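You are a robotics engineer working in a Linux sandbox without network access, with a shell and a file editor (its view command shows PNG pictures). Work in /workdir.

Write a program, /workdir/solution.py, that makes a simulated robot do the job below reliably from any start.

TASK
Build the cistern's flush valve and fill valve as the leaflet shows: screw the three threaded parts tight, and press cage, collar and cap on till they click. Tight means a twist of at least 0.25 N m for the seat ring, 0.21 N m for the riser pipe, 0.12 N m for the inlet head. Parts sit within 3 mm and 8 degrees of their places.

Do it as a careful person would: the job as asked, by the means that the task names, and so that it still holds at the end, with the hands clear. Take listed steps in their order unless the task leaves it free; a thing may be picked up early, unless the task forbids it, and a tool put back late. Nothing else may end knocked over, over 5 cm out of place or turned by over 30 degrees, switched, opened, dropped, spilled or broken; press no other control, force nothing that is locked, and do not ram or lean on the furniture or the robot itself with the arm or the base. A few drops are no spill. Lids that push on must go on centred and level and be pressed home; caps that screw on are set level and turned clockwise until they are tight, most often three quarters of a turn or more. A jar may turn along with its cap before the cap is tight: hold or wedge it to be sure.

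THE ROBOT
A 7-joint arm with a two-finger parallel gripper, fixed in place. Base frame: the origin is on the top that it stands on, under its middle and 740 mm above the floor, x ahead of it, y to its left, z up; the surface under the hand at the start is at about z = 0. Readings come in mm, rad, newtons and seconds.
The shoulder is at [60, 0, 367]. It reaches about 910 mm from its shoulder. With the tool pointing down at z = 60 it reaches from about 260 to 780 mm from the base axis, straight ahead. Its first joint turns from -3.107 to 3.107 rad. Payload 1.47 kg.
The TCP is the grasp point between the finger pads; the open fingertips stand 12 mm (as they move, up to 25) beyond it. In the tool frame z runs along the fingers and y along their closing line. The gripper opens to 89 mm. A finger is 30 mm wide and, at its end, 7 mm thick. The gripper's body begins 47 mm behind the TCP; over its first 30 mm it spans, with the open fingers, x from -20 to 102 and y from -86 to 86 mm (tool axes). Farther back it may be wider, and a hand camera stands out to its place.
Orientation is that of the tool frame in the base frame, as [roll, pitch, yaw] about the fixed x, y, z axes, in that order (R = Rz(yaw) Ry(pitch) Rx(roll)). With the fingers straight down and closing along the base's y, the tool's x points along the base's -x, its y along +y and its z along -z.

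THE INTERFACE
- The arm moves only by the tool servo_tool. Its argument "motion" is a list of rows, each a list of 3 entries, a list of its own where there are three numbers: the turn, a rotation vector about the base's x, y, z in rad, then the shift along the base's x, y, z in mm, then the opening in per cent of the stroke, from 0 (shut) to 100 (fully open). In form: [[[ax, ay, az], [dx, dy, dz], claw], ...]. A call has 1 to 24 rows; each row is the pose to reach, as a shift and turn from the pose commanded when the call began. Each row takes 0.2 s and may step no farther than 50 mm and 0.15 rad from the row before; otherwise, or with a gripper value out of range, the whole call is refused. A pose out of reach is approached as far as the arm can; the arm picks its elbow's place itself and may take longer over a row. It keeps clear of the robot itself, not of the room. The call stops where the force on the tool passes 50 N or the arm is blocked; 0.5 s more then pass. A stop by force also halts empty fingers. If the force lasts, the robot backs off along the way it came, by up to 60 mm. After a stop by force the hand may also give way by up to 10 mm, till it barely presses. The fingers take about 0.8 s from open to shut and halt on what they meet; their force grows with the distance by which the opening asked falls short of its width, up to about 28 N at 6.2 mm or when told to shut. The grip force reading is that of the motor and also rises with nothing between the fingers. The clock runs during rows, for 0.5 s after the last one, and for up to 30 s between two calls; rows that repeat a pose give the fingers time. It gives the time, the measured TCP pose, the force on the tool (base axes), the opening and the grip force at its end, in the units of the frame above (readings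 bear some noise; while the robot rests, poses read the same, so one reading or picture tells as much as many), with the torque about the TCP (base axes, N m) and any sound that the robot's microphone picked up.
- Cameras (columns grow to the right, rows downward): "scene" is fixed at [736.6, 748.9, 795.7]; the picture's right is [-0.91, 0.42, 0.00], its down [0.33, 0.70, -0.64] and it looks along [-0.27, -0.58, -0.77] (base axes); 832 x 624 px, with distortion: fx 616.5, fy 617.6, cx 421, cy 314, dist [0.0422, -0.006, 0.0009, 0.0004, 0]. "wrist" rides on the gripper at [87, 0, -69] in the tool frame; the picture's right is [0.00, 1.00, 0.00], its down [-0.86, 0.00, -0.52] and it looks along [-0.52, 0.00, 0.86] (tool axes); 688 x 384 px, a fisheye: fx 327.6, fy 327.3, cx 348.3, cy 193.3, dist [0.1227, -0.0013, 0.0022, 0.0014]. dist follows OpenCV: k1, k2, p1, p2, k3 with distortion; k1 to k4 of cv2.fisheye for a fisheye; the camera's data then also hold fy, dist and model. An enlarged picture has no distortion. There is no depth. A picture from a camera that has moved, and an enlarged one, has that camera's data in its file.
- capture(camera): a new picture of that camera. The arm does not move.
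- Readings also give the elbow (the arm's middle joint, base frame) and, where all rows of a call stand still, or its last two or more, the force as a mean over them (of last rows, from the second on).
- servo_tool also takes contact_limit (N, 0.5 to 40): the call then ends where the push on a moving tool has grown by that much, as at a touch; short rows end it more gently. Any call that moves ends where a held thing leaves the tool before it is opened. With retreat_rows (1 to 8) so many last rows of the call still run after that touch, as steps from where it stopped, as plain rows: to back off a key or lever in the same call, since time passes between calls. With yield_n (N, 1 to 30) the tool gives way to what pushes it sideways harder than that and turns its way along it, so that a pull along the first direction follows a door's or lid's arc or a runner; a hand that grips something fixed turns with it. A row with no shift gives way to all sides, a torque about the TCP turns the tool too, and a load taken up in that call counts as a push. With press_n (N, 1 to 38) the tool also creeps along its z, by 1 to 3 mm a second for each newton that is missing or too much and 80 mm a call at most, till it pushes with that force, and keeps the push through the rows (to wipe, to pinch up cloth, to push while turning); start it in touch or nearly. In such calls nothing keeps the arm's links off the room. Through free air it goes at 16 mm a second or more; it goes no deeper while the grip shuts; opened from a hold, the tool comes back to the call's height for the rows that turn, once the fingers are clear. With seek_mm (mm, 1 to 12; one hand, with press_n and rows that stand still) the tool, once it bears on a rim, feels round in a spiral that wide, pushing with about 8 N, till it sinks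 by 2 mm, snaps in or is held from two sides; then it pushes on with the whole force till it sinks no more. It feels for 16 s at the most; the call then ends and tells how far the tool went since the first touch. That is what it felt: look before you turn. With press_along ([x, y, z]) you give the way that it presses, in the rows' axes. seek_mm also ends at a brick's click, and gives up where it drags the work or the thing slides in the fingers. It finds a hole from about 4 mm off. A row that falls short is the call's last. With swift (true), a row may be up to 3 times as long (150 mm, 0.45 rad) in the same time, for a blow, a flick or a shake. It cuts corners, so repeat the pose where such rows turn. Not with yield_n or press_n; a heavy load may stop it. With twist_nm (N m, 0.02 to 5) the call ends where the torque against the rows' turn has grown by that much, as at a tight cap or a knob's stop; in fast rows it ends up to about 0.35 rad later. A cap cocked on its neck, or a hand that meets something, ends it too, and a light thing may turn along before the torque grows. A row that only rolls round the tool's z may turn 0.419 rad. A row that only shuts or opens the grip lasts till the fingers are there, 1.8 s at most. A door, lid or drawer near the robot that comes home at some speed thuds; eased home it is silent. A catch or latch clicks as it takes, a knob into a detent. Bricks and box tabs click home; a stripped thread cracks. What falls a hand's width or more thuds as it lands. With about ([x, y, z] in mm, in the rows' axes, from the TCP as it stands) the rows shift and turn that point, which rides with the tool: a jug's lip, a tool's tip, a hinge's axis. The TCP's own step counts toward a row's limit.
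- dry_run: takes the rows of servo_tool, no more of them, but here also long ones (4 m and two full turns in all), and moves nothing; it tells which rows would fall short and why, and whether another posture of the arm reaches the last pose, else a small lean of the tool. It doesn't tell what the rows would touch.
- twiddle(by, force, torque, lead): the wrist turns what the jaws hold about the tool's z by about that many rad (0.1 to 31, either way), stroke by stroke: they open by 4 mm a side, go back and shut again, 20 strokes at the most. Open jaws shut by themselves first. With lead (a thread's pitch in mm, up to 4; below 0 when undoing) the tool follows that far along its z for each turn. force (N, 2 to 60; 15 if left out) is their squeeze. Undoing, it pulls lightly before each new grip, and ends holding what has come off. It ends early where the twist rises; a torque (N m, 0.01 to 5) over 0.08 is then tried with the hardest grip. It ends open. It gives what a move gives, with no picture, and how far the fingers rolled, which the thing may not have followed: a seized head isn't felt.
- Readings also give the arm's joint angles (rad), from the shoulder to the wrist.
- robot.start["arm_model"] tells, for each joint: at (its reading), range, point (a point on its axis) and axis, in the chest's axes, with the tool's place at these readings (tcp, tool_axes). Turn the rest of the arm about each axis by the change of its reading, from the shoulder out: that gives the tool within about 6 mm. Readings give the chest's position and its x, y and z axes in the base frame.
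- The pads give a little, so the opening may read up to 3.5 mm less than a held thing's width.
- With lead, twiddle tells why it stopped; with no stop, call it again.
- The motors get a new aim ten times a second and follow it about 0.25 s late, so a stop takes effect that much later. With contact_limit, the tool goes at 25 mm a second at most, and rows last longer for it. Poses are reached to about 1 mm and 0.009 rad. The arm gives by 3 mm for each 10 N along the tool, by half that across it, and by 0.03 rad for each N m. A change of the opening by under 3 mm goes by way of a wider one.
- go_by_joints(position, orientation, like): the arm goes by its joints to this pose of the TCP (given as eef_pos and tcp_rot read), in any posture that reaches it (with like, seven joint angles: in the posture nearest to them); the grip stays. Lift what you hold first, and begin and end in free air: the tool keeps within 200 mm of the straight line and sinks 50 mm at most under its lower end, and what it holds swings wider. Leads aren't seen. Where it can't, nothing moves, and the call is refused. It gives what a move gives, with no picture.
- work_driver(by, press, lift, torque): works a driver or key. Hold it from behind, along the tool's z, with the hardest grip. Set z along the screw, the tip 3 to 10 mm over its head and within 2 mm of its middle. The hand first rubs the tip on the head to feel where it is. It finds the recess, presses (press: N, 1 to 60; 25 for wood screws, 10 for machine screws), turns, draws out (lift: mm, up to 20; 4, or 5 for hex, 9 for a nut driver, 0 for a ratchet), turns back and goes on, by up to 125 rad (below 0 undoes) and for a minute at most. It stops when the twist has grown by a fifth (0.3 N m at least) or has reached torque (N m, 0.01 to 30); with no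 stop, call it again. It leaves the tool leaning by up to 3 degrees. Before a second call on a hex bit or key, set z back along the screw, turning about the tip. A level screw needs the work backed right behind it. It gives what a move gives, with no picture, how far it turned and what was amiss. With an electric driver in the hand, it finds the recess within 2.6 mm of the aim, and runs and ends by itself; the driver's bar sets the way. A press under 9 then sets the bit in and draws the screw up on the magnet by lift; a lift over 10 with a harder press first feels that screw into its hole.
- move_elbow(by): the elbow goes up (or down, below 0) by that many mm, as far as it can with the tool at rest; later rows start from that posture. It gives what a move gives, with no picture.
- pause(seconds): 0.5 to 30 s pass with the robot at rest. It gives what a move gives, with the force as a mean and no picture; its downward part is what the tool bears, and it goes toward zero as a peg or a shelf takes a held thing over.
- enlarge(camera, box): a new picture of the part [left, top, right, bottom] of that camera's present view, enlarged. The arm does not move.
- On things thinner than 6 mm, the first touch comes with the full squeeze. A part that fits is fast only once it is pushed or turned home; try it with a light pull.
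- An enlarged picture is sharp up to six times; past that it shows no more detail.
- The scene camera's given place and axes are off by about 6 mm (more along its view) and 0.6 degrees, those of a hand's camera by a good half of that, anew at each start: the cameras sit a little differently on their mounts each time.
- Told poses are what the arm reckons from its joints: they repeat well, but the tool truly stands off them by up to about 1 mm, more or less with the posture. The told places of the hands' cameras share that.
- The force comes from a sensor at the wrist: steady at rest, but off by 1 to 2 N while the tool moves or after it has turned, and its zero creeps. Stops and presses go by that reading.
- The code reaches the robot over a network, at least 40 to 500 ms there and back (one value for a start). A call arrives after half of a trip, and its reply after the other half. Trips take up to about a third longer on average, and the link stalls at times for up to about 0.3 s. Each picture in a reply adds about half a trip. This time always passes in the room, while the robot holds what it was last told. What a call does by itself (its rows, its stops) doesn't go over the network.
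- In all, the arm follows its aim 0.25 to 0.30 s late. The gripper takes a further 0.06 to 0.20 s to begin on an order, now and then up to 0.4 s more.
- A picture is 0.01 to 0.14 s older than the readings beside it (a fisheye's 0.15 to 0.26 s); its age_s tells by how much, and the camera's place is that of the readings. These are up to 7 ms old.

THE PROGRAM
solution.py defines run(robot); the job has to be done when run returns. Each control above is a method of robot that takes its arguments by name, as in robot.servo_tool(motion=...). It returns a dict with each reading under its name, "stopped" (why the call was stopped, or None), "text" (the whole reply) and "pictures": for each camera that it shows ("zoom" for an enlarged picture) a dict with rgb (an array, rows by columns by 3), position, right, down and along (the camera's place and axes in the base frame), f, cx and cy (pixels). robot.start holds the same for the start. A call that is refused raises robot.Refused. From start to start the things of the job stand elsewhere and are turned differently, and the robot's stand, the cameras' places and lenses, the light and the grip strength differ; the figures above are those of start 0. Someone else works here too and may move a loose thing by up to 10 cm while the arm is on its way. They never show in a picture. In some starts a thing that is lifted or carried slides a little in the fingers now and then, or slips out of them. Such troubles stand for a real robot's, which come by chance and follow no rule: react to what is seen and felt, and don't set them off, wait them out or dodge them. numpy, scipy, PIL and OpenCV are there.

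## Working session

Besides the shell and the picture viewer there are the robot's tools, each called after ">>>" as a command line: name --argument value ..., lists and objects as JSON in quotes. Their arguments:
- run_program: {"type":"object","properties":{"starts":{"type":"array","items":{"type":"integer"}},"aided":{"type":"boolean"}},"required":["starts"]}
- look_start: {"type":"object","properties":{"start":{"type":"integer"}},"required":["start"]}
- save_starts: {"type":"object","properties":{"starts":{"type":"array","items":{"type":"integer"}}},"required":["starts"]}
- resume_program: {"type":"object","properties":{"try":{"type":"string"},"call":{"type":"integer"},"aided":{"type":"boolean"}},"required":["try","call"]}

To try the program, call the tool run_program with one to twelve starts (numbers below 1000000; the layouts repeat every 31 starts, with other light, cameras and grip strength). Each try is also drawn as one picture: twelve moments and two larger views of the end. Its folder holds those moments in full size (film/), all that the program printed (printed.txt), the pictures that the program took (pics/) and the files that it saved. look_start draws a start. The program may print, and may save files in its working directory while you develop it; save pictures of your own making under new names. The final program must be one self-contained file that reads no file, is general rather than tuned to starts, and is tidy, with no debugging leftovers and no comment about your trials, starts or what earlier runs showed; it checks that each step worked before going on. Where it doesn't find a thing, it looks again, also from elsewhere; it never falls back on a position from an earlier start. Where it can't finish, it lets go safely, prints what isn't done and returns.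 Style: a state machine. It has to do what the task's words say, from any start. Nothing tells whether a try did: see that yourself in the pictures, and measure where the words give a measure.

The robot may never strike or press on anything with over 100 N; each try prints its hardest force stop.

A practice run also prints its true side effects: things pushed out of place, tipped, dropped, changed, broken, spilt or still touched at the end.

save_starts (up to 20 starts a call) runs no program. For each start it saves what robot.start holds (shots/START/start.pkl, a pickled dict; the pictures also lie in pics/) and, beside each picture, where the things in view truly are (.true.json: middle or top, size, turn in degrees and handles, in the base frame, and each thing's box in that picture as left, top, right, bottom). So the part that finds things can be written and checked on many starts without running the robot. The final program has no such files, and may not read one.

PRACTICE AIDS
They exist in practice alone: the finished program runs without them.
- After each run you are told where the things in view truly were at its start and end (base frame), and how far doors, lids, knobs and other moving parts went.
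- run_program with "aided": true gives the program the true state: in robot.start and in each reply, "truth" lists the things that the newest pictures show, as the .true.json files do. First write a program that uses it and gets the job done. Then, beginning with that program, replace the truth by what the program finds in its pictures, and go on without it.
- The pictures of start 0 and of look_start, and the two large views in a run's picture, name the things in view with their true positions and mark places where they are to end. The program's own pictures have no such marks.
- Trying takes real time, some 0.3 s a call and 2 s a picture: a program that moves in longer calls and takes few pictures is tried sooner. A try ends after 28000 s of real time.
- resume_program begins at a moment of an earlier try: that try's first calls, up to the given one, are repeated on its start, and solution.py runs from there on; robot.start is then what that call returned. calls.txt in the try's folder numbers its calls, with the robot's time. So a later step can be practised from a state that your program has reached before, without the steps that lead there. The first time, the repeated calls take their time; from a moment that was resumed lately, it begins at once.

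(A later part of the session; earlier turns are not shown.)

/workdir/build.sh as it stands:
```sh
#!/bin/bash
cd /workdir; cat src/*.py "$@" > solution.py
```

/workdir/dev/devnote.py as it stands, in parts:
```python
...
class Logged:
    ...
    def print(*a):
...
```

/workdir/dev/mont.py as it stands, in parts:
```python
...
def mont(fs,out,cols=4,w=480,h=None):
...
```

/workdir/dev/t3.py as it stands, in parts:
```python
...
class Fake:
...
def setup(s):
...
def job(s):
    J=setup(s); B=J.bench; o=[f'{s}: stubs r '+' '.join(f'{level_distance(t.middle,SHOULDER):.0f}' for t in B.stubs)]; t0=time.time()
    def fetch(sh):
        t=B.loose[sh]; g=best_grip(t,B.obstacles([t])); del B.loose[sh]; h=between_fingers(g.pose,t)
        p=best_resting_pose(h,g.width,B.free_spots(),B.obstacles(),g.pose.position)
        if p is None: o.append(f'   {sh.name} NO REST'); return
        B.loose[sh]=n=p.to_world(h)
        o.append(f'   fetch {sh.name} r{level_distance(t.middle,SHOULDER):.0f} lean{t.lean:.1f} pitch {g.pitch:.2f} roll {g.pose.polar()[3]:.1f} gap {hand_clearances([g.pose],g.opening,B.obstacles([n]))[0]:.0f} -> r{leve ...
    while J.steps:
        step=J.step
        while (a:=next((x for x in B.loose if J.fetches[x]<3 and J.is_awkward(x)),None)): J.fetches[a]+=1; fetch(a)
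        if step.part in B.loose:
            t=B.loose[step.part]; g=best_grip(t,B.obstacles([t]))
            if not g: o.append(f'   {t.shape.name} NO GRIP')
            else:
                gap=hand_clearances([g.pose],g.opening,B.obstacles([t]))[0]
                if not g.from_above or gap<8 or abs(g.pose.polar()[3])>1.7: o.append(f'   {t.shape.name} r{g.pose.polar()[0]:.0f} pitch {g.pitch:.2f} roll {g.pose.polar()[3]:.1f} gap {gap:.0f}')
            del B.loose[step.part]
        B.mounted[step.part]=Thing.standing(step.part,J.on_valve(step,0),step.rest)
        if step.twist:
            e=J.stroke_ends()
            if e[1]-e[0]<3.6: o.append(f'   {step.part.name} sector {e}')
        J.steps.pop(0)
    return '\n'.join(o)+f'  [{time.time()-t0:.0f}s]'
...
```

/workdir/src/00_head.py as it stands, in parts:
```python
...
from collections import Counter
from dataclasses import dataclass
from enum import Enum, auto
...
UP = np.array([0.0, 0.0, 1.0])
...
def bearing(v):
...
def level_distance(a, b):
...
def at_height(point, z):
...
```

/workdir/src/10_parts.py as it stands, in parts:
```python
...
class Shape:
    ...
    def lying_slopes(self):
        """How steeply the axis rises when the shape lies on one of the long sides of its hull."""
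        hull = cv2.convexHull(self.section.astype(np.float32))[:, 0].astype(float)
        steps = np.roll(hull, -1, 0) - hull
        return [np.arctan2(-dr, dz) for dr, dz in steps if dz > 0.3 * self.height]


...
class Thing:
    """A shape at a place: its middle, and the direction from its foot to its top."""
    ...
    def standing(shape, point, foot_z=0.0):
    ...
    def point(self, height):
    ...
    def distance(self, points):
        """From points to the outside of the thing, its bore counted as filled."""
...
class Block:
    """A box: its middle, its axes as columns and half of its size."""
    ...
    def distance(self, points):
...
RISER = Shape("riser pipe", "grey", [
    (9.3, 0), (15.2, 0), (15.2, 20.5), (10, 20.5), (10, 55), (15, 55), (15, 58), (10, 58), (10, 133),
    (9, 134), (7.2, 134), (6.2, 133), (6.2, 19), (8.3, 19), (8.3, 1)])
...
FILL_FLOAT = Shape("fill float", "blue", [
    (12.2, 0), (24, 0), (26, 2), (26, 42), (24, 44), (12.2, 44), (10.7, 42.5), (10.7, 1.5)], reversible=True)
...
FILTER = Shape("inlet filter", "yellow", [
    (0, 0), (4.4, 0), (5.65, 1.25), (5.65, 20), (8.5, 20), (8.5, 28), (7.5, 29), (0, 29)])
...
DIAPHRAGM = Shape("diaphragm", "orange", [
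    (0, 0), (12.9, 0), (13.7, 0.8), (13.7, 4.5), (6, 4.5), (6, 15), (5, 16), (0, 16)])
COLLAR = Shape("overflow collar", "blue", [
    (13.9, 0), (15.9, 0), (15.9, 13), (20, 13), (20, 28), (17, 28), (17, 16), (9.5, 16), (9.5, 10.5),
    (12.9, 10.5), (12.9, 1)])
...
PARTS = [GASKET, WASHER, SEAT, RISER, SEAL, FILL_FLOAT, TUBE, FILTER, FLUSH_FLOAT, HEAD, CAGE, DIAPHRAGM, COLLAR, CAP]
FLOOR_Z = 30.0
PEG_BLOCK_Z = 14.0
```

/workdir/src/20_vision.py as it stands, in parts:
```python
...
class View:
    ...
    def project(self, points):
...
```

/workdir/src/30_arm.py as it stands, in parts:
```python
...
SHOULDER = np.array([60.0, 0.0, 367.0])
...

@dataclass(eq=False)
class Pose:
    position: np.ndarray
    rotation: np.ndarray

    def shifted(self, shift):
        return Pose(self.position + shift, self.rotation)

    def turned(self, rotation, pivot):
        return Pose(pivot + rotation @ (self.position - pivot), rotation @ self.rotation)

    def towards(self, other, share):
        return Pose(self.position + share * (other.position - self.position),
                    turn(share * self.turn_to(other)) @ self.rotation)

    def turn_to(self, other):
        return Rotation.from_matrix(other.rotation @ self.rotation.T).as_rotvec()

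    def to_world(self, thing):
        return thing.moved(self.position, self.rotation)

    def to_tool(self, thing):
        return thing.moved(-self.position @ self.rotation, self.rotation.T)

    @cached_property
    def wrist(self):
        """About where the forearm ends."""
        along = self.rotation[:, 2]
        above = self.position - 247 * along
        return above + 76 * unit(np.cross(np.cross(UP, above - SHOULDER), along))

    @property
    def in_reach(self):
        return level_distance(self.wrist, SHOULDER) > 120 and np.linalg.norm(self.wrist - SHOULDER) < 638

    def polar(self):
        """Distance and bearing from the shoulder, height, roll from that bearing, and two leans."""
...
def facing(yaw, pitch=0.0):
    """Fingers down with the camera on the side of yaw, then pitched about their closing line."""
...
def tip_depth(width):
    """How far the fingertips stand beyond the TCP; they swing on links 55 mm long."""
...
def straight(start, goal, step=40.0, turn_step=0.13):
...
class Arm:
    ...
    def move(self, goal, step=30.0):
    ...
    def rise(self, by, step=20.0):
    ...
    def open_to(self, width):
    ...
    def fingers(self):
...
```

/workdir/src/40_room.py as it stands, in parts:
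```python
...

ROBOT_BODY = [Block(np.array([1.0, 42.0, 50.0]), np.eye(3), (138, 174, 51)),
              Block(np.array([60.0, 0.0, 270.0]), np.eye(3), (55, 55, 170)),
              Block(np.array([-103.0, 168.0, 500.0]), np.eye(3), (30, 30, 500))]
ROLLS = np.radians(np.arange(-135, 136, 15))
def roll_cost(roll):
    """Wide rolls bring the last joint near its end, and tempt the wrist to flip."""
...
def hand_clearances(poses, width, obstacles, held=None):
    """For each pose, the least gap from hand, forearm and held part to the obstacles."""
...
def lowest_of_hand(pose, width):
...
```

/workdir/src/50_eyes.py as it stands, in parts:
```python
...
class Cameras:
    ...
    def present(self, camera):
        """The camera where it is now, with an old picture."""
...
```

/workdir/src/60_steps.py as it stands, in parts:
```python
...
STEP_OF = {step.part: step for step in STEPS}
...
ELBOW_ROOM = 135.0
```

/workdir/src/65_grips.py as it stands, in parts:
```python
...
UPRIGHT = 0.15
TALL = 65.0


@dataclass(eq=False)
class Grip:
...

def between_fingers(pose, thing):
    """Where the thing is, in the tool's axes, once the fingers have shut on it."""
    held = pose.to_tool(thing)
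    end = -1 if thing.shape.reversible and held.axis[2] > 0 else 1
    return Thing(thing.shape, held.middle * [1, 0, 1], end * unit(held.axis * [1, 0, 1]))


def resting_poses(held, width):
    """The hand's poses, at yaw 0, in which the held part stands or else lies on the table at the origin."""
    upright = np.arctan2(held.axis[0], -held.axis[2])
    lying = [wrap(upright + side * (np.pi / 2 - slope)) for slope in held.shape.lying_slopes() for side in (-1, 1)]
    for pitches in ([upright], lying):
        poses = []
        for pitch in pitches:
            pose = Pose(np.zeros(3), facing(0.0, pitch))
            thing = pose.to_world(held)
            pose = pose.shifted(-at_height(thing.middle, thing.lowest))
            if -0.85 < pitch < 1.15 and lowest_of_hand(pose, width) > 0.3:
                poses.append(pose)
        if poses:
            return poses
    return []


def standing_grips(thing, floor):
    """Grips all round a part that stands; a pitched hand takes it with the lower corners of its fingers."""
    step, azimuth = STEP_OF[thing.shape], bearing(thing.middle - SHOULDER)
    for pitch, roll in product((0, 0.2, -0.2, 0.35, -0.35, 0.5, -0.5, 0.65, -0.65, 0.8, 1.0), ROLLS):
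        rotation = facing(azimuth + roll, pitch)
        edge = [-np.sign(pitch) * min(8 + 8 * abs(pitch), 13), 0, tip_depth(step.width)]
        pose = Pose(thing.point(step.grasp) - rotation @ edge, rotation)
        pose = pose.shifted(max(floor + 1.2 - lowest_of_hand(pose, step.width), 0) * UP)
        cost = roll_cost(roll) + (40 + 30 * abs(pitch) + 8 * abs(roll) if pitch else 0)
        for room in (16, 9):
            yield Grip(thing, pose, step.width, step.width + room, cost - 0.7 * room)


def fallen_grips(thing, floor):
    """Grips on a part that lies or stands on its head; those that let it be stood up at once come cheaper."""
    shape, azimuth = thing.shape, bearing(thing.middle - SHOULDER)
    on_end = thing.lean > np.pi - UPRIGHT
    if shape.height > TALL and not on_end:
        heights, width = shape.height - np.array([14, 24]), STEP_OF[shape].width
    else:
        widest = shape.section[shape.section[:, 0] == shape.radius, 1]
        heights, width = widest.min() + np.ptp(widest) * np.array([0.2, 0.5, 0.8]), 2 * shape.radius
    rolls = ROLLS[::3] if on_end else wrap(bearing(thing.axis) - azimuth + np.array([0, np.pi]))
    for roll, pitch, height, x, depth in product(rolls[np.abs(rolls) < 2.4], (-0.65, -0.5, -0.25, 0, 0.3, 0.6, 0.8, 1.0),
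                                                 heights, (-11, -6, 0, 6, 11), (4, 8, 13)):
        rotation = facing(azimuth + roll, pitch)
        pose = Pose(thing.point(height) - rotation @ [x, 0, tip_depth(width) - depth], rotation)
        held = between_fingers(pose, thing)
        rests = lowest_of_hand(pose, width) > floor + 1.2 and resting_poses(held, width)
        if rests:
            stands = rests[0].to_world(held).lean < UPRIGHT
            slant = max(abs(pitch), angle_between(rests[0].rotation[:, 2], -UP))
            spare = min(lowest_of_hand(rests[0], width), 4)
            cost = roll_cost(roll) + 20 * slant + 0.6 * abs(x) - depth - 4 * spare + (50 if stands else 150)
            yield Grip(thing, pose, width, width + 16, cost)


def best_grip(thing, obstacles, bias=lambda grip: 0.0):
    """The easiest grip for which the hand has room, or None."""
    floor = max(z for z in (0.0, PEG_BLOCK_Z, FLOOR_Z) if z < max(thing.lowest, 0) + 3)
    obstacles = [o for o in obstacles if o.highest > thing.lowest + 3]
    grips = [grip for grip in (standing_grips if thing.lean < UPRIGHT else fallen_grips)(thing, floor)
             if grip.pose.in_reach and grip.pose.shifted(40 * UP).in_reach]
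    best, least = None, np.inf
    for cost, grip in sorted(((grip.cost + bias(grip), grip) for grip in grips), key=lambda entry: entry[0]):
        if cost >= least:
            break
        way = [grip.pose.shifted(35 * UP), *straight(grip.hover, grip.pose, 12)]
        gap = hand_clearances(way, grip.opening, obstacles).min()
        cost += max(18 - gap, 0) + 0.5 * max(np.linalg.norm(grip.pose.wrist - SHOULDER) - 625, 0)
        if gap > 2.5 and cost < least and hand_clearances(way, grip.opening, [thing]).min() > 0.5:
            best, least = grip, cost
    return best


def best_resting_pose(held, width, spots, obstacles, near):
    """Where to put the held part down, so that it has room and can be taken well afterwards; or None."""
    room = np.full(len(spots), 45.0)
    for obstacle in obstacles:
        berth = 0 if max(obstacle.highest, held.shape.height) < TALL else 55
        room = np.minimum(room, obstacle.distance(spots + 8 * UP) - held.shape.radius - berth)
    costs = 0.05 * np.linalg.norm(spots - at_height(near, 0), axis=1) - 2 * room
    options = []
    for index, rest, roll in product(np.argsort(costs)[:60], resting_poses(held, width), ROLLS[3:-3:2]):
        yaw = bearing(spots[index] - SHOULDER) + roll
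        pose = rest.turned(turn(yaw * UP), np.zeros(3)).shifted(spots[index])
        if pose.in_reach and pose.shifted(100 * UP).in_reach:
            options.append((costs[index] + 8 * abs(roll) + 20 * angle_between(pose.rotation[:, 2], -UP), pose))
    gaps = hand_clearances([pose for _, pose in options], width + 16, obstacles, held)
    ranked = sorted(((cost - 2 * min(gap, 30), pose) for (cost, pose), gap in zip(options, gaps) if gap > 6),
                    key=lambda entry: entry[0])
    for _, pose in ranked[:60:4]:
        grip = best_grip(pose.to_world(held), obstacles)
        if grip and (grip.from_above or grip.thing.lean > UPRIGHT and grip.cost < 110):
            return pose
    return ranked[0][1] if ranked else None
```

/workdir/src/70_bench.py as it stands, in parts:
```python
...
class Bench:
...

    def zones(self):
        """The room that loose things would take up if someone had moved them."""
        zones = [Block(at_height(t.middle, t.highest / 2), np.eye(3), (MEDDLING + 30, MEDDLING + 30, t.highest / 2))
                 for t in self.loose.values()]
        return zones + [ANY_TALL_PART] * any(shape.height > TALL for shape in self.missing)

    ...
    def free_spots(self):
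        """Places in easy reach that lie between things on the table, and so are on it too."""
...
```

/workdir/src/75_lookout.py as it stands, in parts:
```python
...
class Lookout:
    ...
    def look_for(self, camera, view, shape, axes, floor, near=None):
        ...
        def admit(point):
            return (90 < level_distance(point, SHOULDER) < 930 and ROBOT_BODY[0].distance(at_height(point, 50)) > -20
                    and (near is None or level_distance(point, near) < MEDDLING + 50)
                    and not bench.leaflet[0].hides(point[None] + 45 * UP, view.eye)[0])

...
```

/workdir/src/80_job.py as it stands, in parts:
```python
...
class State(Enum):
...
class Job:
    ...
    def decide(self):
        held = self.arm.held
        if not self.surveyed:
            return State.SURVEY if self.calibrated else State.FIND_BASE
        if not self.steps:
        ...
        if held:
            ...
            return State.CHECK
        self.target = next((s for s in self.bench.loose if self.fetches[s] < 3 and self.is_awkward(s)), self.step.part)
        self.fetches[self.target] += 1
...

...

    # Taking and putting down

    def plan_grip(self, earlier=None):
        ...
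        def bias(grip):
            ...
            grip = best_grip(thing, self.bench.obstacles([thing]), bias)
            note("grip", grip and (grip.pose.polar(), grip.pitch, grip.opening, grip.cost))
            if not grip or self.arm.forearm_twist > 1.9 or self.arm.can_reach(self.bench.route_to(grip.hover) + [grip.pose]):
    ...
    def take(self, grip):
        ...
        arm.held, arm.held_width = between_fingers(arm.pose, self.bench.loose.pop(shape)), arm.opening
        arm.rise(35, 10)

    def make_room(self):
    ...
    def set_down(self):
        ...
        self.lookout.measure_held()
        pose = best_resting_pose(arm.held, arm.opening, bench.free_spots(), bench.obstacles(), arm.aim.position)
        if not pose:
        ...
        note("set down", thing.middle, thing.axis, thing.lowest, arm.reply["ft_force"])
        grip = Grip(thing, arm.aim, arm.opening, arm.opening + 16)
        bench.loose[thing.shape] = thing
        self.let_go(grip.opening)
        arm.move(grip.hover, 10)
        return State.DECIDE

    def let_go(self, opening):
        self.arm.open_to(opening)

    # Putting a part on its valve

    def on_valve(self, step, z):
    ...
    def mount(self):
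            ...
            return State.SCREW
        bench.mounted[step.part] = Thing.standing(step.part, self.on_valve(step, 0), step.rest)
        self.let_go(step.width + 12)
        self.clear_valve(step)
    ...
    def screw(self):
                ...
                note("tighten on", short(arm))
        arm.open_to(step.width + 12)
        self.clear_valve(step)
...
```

View /workdir/v/m.jpg

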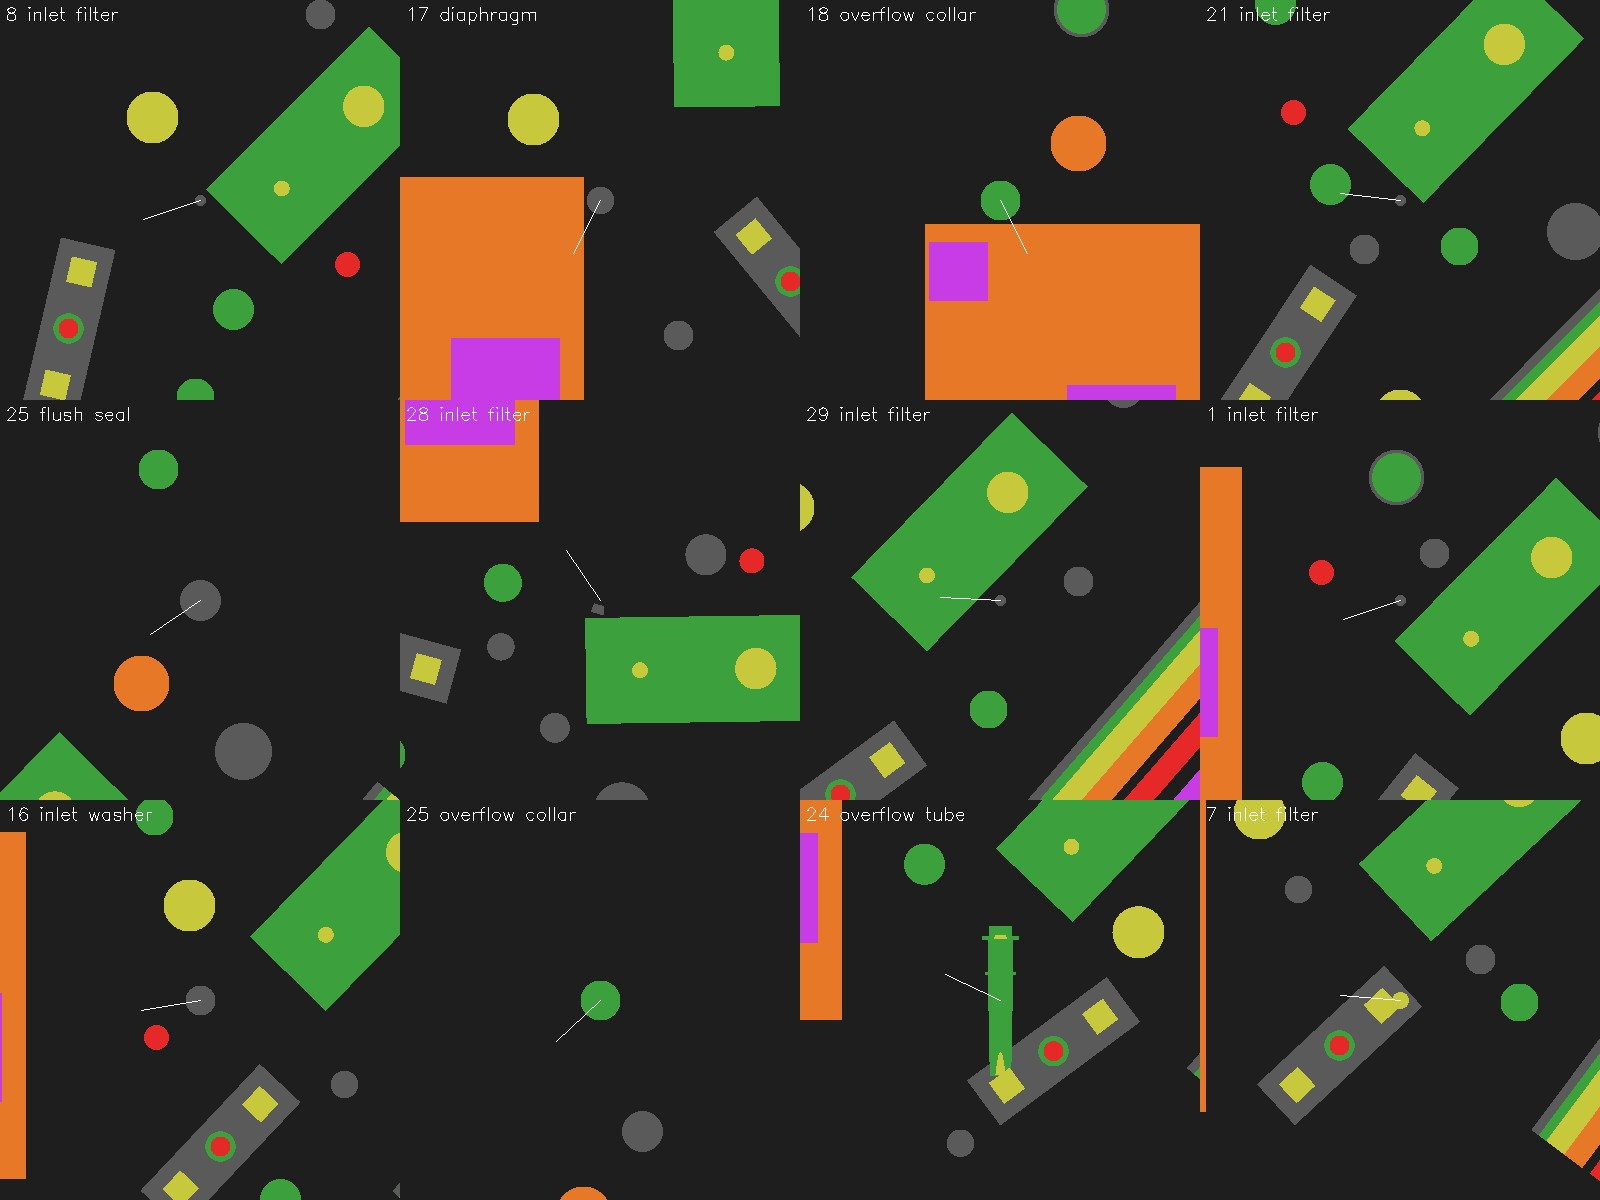

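```bash
cd /workdir/dev && cat > t5.py <<'EOF'
from t3 import *
ims=[]
def box(im,v,b,col,k,o):
    C=np.array(list(product((-1,1),repeat=3)))*b.half@b.axes.T+b.middle
    for i in range(8):
        for j in (1,2,4):
            if i&j==0:
                P=(v.project(np.linspace(C[i],C[i|j],10))-o+.5)*k; cv2.polylines(im,[P.astype(np.int32)],False,col,1)
for s,sh,h in ((17,DIAPHRAGM,110),(18,COLLAR,110),(22,FILL_FLOAT,110),(8,FILTER,50),(28,FILTER,50),(7,FILTER,50)):
    J=setup(s); v=J.lookout.cameras.present('scene'); t=J.bench.loose[sh]; u=v.project(t.middle).astype(int); o=np.clip(u-h,0,v.extent-2*h); k=560/(2*h)
    im=cv2.resize(np.clip(255*(v.rgb[o[1]:o[1]+2*h,o[0]:o[0]+2*h]/255)**.7,0,255).astype(np.uint8),(560,560),interpolation=cv2.INTER_CUBIC)
    for b in [ROBOT_BODY[0],J.bench.base]+J.bench.peg_block: box(im,v,b,(255,0,255),k,o)
    cv2.circle(im,tuple(((v.project(t.middle)-o+.5)*k).astype(int)),3,(255,0,0),-1)
    ims.append(Image.fromarray(im)); print(s,v.eye)
mont(ims,'/workdir/v/m.jpg',3,560)
EOF
python3 t5.py
```

```text
17 [-322.885  874.366  762.754]
18 [851.247  33.983 824.049]
22 [551.194 859.192 744.084]
8 [346.757 871.889 817.948]
28 [931.561  94.953 852.821]
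7 [ 393.26  1408.971  853.452]
```

View /workdir/v/m.jpg

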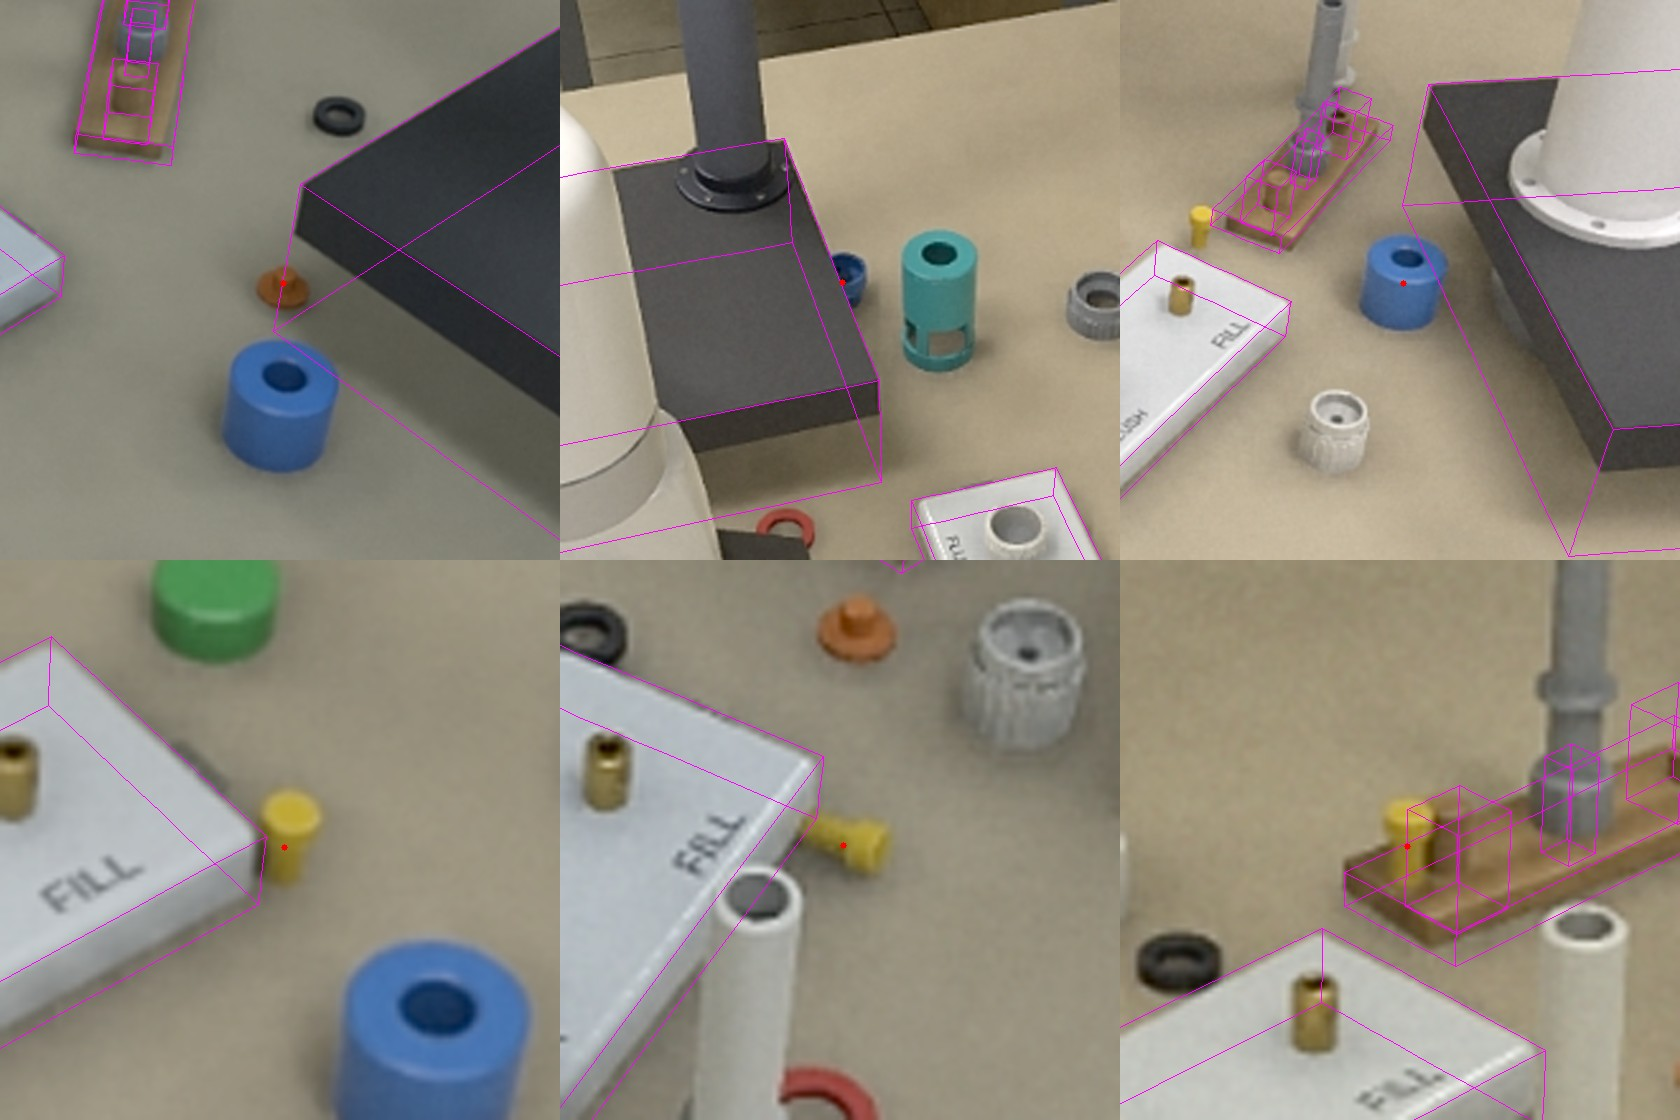

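```bash
cd /workdir && cat > dev/ed.py <<'EOF'
def sub(f, *pairs):
    p='/workdir/src/'+[x for x in __import__('os').listdir('/workdir/src') if x.startswith(f)][0]; s=open(p).read()
    for a,b in zip(pairs[::2],pairs[1::2]):
        assert s.count(a)==1, (s.count(a), a)
        s=s.replace(a,b)
    open(p,'w').write(s)
def between(f, start, end, new):
    p='/workdir/src/'+[x for x in __import__('os').listdir('/workdir/src') if x.startswith(f)][0]; s=open(p).read()
    assert s.count(start)==1, (s.count(start), start)
    i=s.index(start); j=s.index(end,i+1) if end else len(s)
    open(p,'w').write(s[:i]+new+s[j:])
EOF
cd dev && python3 - <<'EOF'
from ed import *
sub('10','np.arctan2(-dr, dz)','np.arctan2(dr, dz)')
sub('40','Block(np.array([1.0, 42.0, 50.0]), np.eye(3), (138, 174, 51))','Block(np.array([1.0, 42.0, 85.0]), np.eye(3), (138, 174, 17))',
 'Block(np.array([60.0, 0.0, 270.0]), np.eye(3), (55, 55, 170))','Block(np.array([60.0, 0.0, 220.0]), np.eye(3), (55, 55, 220))')
sub('75','ROBOT_BODY[0].distance(at_height(point, 50)) > -20','ROBOT_BODY[0].distance(at_height(point, 85)) > -16')
between('65','@dataclass(eq=False)\nclass Grip','def between_fingers','''@dataclass(eq=False)
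class Grip:
    """A way to take a thing: the hand's pose, the thing's width there, and the opening before."""
    thing: Thing
    pose: Pose
    width: float
    opening: float
    cost: float = 0.0
    slants_in: bool = False     # the hand comes along its fingers, and not straight down

    @property
    def hover(self):
        return self.above(max(self.thing.highest + 25, 48))

    @property
    def lifted(self):
        """The riser has to go straight up, off its peg."""
        return self.pose.shifted(35 * (UP if self.thing.shape is RISER else self.way_out))

    @property
    def way_out(self):
        return self.pose.rotation[:, 2] / self.pose.rotation[2, 2] if self.slants_in else UP

    def above(self, z):
        """The pose on the way in at which no part of the hand is lower than z."""
        return self.pose.shifted(max(z - lowest_of_hand(self.pose, self.opening), 0.0) * self.way_out)

    def gap(self, obstacles):
        way = [self.lifted, self.hover.shifted(50 * UP), self.hover, *straight(self.hover, self.pose, 12)]
        return hand_clearances(way, self.opening, obstacles).min()

    def resembles(self, other):
        return self.thing.shape is other.thing.shape and np.linalg.norm(self.pose.turn_to(other.pose)) < 0.1


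''')
between('65','def standing_grips','def fallen_grips','''def standing_grips(thing, floor, pitches=PITCHES):
    """Grips all round a part that stands; a pitched hand takes it with the lower corners of its fingers."""
    step, azimuth = STEP_OF[thing.shape], bearing(thing.middle - SHOULDER)
    for pitch, roll in product(pitches, ROLLS):
        rotation = facing(azimuth + roll, pitch)
        for x in [-np.sign(pitch) * min(8 + 8 * abs(pitch), 12)] if pitch else [0, -8, 8]:
            pose = Pose(thing.point(step.grasp) - rotation @ [x, 0, tip_depth(step.width)], rotation)
            pose = pose.shifted(max(floor + 1.2 - lowest_of_hand(pose, step.width), 0) * UP)
            cost = roll_cost(roll) + (40 + 30 * abs(pitch) + 8 * abs(roll) if pitch else 1.2 * abs(x))
            for room in (16, 9):
                yield Grip(thing, pose, step.width, step.width + room, cost - 0.7 * room)


''')
between('65','def best_grip','def best_resting_pose','''def is_handy(thing, obstacles):
    """Whether a part can be taken from straight above, with room to spare."""
    return thing.lean < UPRIGHT and any(grip.pose.in_reach and grip.gap(obstacles) > 7
                                        for grip in standing_grips(thing, 0.0, [0]))


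def best_grip(thing, obstacles, bias=lambda grip: 0.0):
    """The easiest grip for which the hand has room, or None."""
    floor = max(z for z in (0.0, PEG_BLOCK_Z, FLOOR_Z) if z < max(thing.lowest, 0) + 3)
    obstacles = [o for o in obstacles if o.highest > thing.lowest + 3]
    grips = [grip for grip in (standing_grips if thing.lean < UPRIGHT else fallen_grips)(thing, floor)
             if grip.pose.in_reach and grip.lifted.in_reach]
    best, least = None, np.inf
    for cost, grip in sorted(((grip.cost + bias(grip), grip) for grip in grips), key=lambda entry: entry[0]):
        if cost >= least:
            break
        if hand_clearances([grip.pose], grip.opening, obstacles)[0] < LEAST_GAP:
            continue
        strain = 0.5 * max(np.linalg.norm(grip.pose.wrist - SHOULDER) - 625, 0)
        pitch = grip.pose.rotation[2, 0]
        for slants_in in (pitch < 0, pitch > 0) if pitch else (False,):
            option = replace(grip, slants_in=slants_in)
            gap = option.gap(obstacles)
            total = cost + strain + max(18 - gap, 0) + 2 * max(7 - gap, 0)
            if gap > LEAST_GAP and total < least and option.gap([thing]) > 0.5:
                best, least = option, total
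    return best


''')
sub('65','TALL = 65.0\n','TALL = 65.0\nLEAST_GAP = 2.5\nPITCHES = (0, 0.2, -0.2, 0.35, -0.35, 0.5, -0.5, 0.65, -0.65, 0.8, 1.0)\n',
'''        grip = best_grip(pose.to_world(held), obstacles)
        if grip and (grip.from_above or grip.thing.lean > UPRIGHT and grip.cost < 110):
            return pose
''','''        thing = pose.to_world(held)
        grip = thing.lean > UPRIGHT and best_grip(thing, obstacles)
        if is_handy(thing, obstacles) or grip and grip.cost < 110:
            return pose
''')
sub('00','import dataclass','import dataclass, replace')
between('80','        self.target = next((s for s in self.bench.loose','    # Taking and putting down','''        self.target = self.awkward_part() or self.step.part
        self.fetches[self.target] += 1
        return State.PICK if self.target in self.bench.loose else State.SEARCH

    def awkward_part(self):
        """A part that should first be stood elsewhere, while the valves are still low; or None."""
        bench = self.bench
        awkward = [t for t in bench.loose.values() if self.fetches[t.shape] < 3 and bench.is_awkward(t)]
        return next((t.shape for t in awkward if best_grip(t, bench.obstacles([t]))), awkward[0].shape if awkward else None)

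''')
sub('80','grip.pose.polar(), grip.pitch, grip.opening','grip.pose.polar(), np.arcsin(grip.pose.rotation[2, 0]), grip.pose.to_tool(thing).middle[0], grip.slants_in, grip.gap([o for o in self.bench.obstacles([thing]) if o.highest > thing.lowest + 3]), grip.opening',
'        arm.rise(35, 10)\n','        arm.move(grip.lifted, 10)\n',
'''        grip = Grip(thing, arm.aim, arm.opening, arm.opening + 16)
        bench.loose[thing.shape] = thing
        self.let_go(grip.opening)
''','''        grip = max((Grip(thing, arm.aim, arm.opening, arm.opening + 16, slants_in=way) for way in (False, True)),
                   key=lambda option: min(option.gap(bench.obstacles() + [thing]), 4))
        bench.loose[thing.shape] = thing
        arm.open_to(grip.opening)
''','''    def let_go(self, opening):
        self.arm.open_to(opening)

''','','self.let_go(step.width + 12)','arm.open_to(step.width + 12)',
'bench.free_spots(), bench.obstacles(), arm.aim.position)','bench.free_spots(), bench.obstacles() + bench.to_come(),\n                                 arm.aim.position)')
sub('70','''    def zones(self):''','''    def home_of(self, step):
        return Thing.standing(step.part, self.mounted[step.stub].middle, step.rest)

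    def to_come(self, before=None):
        """The parts that are yet to be mounted, before a given one or at all, as they will then sit."""
        return [self.home_of(STEP_OF[s]) for s in PARTS[:before and PARTS.index(before)] if s not in self.mounted]

    def is_awkward(self, thing):
        """Whether a part is in the way of the work, or cannot be taken from above when its turn has come."""
        if thing.shape is not RISER and thing.highest > TALL and any(
                level_distance(thing.middle, stub.middle) < ELBOW_ROOM for stub in self.stubs):
            return True
        gone = [self.loose.get(shape) for shape in PARTS[:PARTS.index(thing.shape) + 1]]
        return not is_handy(thing, self.obstacles(gone) + self.to_come(thing.shape))

    def zones(self):''')
import re
p='/workdir/src/80_job.py'; s=open(p).read()
s=s.replace("Thing.standing(step.part, self.on_valve(step, 0), step.rest)","bench.home_of(step)")
open(p,'w').write(s)
s=open('t3.py').read()
s=s.replace("B.free_spots(),B.obstacles(),","B.free_spots(),B.obstacles()+B.to_come(),").replace("{g.pitch:.2f}","{np.arcsin(g.pose.rotation[2,0]):.2f} x {g.pose.to_tool(t).middle[0]:.0f} {g.slants_in}").replace("not g.from_above or","g.pose.rotation[2,0] or")
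s=s.replace("next((x for x in B.loose if J.fetches[x]<3 and J.is_awkward(x)),None)","J.awkward_part()")
s=s.replace("g=best_grip(t,B.obstacles([t])); del B.loose[sh];","""g=best_grip(t,B.obstacles([t]))
        if not g:
            o.append(f'   {sh.name} BLOCKED')
            for th in sorted(B.loose.values(), key=lambda x: t.distance(x.middle) - x.highest / 3):
                if th is not t and t.distance(th.middle) < 150 and best_grip(th, B.obstacles([th])): return fetch(th.shape)
            return
        del B.loose[sh];""")
open('t3.py','w').write(s)
EOF
time python3 t3.py > /tmp/t3.txt; grep -v "pitch -\?0.[235][05] x.* roll -\?0.[03] gap [2-6][0-9]" /tmp/t3.txt | grep -v "pitch 0.00 x 0 False roll 0.0 gap [2-6][0-9]"
```

```text
0: stubs r 520 421
   inlet washer r272 pitch 0.00 x 0 False roll -0.3 gap 8  [3s]
1: stubs r 408 311
   fetch head cap r188 lean0.0 pitch -0.20 x 8 True roll 0.3 gap 7 -> r618 lean0.0 pitch -0.20 roll -0.5 gap 27 spots 237
   inlet filter r251 pitch 0.00 x 8 False roll -1.6 gap 8  [4s]
2: stubs r 477 382
   fetch flush seal r368 lean0.0 pitch 0.00 x -8 False roll 1.0 gap 3 -> r488 lean0.0 pitch 0.00 roll 0.0 gap 46 spots 194
3: stubs r 389 283
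4: stubs r 407 311
5: stubs r 435 344
   diaphragm r311 pitch 0.00 x 0 False roll 0.5 gap 8  [2s]
6: stubs r 223 272
7: stubs r 437 327
   fetch inlet filter r274 lean0.0 pitch 0.00 x -8 False roll 0.3 gap 6 -> r333 lean0.0 pitch 0.00 roll 0.0 gap 60 spots 258  [3s]
8: stubs r 499 394
   fetch inlet filter r313 lean0.0 pitch 0.00 x 0 False roll 0.0 gap 4 -> r283 lean0.0 pitch 0.00 roll -0.5 gap 12 spots 146
   fetch flush float r769 lean0.0 pitch 0.35 x -11 False roll -0.3 gap 14 -> r482 lean0.0 pitch 0.35 roll -0.5 gap 20 spots 146  [4s]
9: stubs r 476 379
   fetch inlet filter r430 lean1.4 pitch -0.50 x -2 False roll 2.3 gap 22 -> r340 lean0.0 pitch 0.92 roll 1.1 gap 56 spots 217
10: stubs r 476 380
   fetch overflow collar r819 lean0.0 pitch 0.65 x -11 False roll 0.0 gap 60 -> r416 lean0.0 pitch 0.65 roll -0.5 gap 29 spots 250  [2s]
11: stubs r 454 352
12: stubs r 477 381
13: stubs r 408 311
   fetch overflow tube r355 lean1.6 pitch -0.65 x -44 True roll -0.8 gap 60 -> r384 lean0.0 pitch 0.97 roll 1.1 gap 56 spots 246  [2s]
14: stubs r 393 310
15: stubs r 434 343
   inlet filter r245 pitch 0.00 x 8 False roll 0.8 gap 8  [3s]
16: stubs r 499 395
   fetch inlet washer r257 lean0.0 pitch 0.00 x -8 False roll -0.3 gap 3 -> r397 lean0.0 pitch 0.00 roll 0.0 gap 54 spots 218
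17: stubs r 506 405
   fetch diaphragm r214 lean0.0 pitch -0.65 x 11 True roll -0.8 gap 17 -> r400 lean0.0 pitch -0.65 roll 1.0 gap 35 spots 229  [5s]
18: stubs r 335 410
   fetch flush seal r176 lean0.0 pitch -0.35 x 10 True roll -0.8 gap 22 -> r408 lean0.0 pitch -0.35 roll -0.5 gap 39 spots 246
19: stubs r 477 381
20: stubs r 459 362
   fetch guide cage r823 lean0.0 pitch 0.65 x -31 False roll 0.0 gap 60 -> r597 lean0.0 pitch 0.65 roll 0.5 gap 48 spots 120  [4s]
21: stubs r 410 311
   fetch overflow tube r188 lean0.0 pitch 0.00 x -8 False roll 0.0 gap 60 -> r618 lean0.0 pitch 0.00 roll 0.0 gap 60 spots 218
   fetch inlet filter r288 lean0.0 pitch 0.00 x 8 False roll 0.8 gap 4 -> r331 lean0.0 pitch 0.00 roll 0.0 gap 30 spots 218
22: stubs r 366 273
23: stubs r 432 344
24: stubs r 408 311
   overflow tube BLOCKED
   fetch overflow tube r261 lean1.6 pitch 0.00 x -51 False roll -1.0 gap 4 -> r286 lean1.6 pitch 0.00 roll 0.0 gap 23 spots 242
   fetch overflow tube r286 lean1.6 pitch -0.65 x -44 True roll 0.0 gap 29 -> r462 lean0.0 pitch 0.97 roll 0.5 gap 60 spots 242  [6s]
25: stubs r 546 439
   fetch overflow collar r829 lean0.0 pitch 0.80 x -11 False roll 0.0 gap 60 -> r595 lean0.0 pitch 0.80 roll 0.0 gap 30 spots 145
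   flush seal BLOCKED
26: stubs r 476 381
   fetch seat ring r810 lean0.0 pitch 0.65 x -5 False roll 0.0 gap 21 -> r600 lean0.0 pitch 0.65 roll 0.0 gap 53 spots 191
27: stubs r 477 381
   fetch overflow collar r824 lean0.0 pitch 0.80 x -11 False roll 0.0 gap 20 -> r297 lean0.0 pitch 0.80 roll -1.1 gap 13 spots 180  [5s]
28: stubs r 406 333
   fetch flush seal r296 lean0.0 pitch 0.80 x -12 False roll 0.8 gap 9 -> r381 lean0.0 pitch 0.80 roll 0.0 gap 19 spots 195
   fetch inlet filter r253 lean1.4 pitch 1.00 x -6 False roll -0.9 gap 4 -> r408 lean0.0 pitch -0.42 roll 1.0 gap 30 spots 195
29: stubs r 434 343
   fetch overflow tube r481 lean1.6 pitch -0.65 x -36 True roll -0.4 gap 46 -> r472 lean0.0 pitch 0.97 roll -0.5 gap 34 spots 237
   fetch inlet filter r417 lean0.0 pitch 0.00 x -8 False roll -0.8 gap 9 -> r592 lean0.0 pitch 0.00 roll 0.0 gap 42 spots 237
30: stubs r 406 334  [2s]
real	1m47.496s
user	3m21.580s
sys	0m10.034s
```

```bash
cd /workdir/dev && python3 - <<'EOF'
from ed import *
sub('65','best, least = option, total','best, least = replace(option, cost=total), total','grip.cost < 110','grip.cost < 125')
sub('80','''        awkward = [t for t in bench.loose.values() if self.fetches[t.shape] < 3 and bench.is_awkward(t)]
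        return next((t.shape for t in awkward if best_grip(t, bench.obstacles([t]))), awkward[0].shape if awkward else None)
''','''        grips = {shape: best_grip(thing, bench.obstacles([thing])) for shape, thing in bench.loose.items()
                 if self.fetches[shape] < 3 and bench.is_awkward(thing)}
        return min(grips, key=lambda shape: grips[shape].cost if grips[shape] else np.inf, default=None)
''')
EOF
cd .. && ./build.sh dev/devnote.py
```

```text
(no output)
```

>>> run_program --starts '[0]'

```text
start 0: the program ran to its end; ended at 878 s after 632 calls; force stops 0; side effects: none; picture: runs/020_start0/film.png
truly, at the start (base frame, mm): outlet gasket middle [504.0, 271.0, 4.0], turned -15.0 degrees; flush seal middle [548.0, 521.0, 4.0], turned 44.0 degrees; overflow tube middle [152.0, -245.0, 75.0], turned -55.0 degrees; flush float middle [645.0, 376.0, 13.0], turned 165.0 degrees; inlet washer middle [301.0, -126.0, 4.0], turned 35.0 degrees; fill float middle [441.0, -217.0, 22.0], turned -117.0 degrees; inlet filter middle [292.0, 121.0, 15.0], turned -26.0 degrees; diaphragm middle [230.0, 16.0, 8.0], turned 120.0 degrees; seat ring middle [798.0, 176.0, 14.0], turned 74.0 degrees; guide cage middle [629.0, 6.0, 47.0], turned -64.0 degrees; overflow collar middle [493.0, 402.0, 14.0], turned -123.0 degrees; riser pipe middle [375.0, -134.0, 81.0], turned -135.0 degrees; inlet head middle [201.0, -110.0, 19.0], turned 116.0 degrees; head cap middle [256.0, -284.0, 11.0], turned -161.0 degrees; leaflet middle [781.0, -92.0, 133.0], turned -134.0 degrees; peg block middle [375.0, -134.0, 20.0], turned -135.0 degrees
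truly, at the end (base frame, mm): outlet gasket middle [555.0, 159.0, 34.0], turned -28.0 degrees; flush seal middle [555.0, 159.0, 59.0], turned 18.0 degrees; overflow tube middle [556.0, 159.0, 128.0], turned 21.0 degrees; inlet washer middle [474.0, 78.0, 34.0], turned 89.0 degrees; fill float middle [474.0, 78.0, 116.0], turned -83.0 degrees; seat ring middle [555.0, 159.0, 52.0], turned 143.0 degrees; guide cage middle [555.0, 159.0, 103.0], turned -47.0 degrees; overflow collar middle [556.0, 159.0, 207.0], turned -88.0 degrees; riser pipe middle [474.0, 78.0, 105.0], turned -41.0 degrees; inlet head middle [474.0, 78.0, 176.0], turned -127.0 degrees; head cap middle [474.0, 78.0, 197.0], turned -96.0 degrees; peg block middle [375.0, -134.0, 20.0], turned -135.0 degrees
765 Setback: the overflow collar did not go on.
781 Setback: the overflow collar did not go on.
798 Setback: the overflow collar did not go on.
878 Both valves are built.
```

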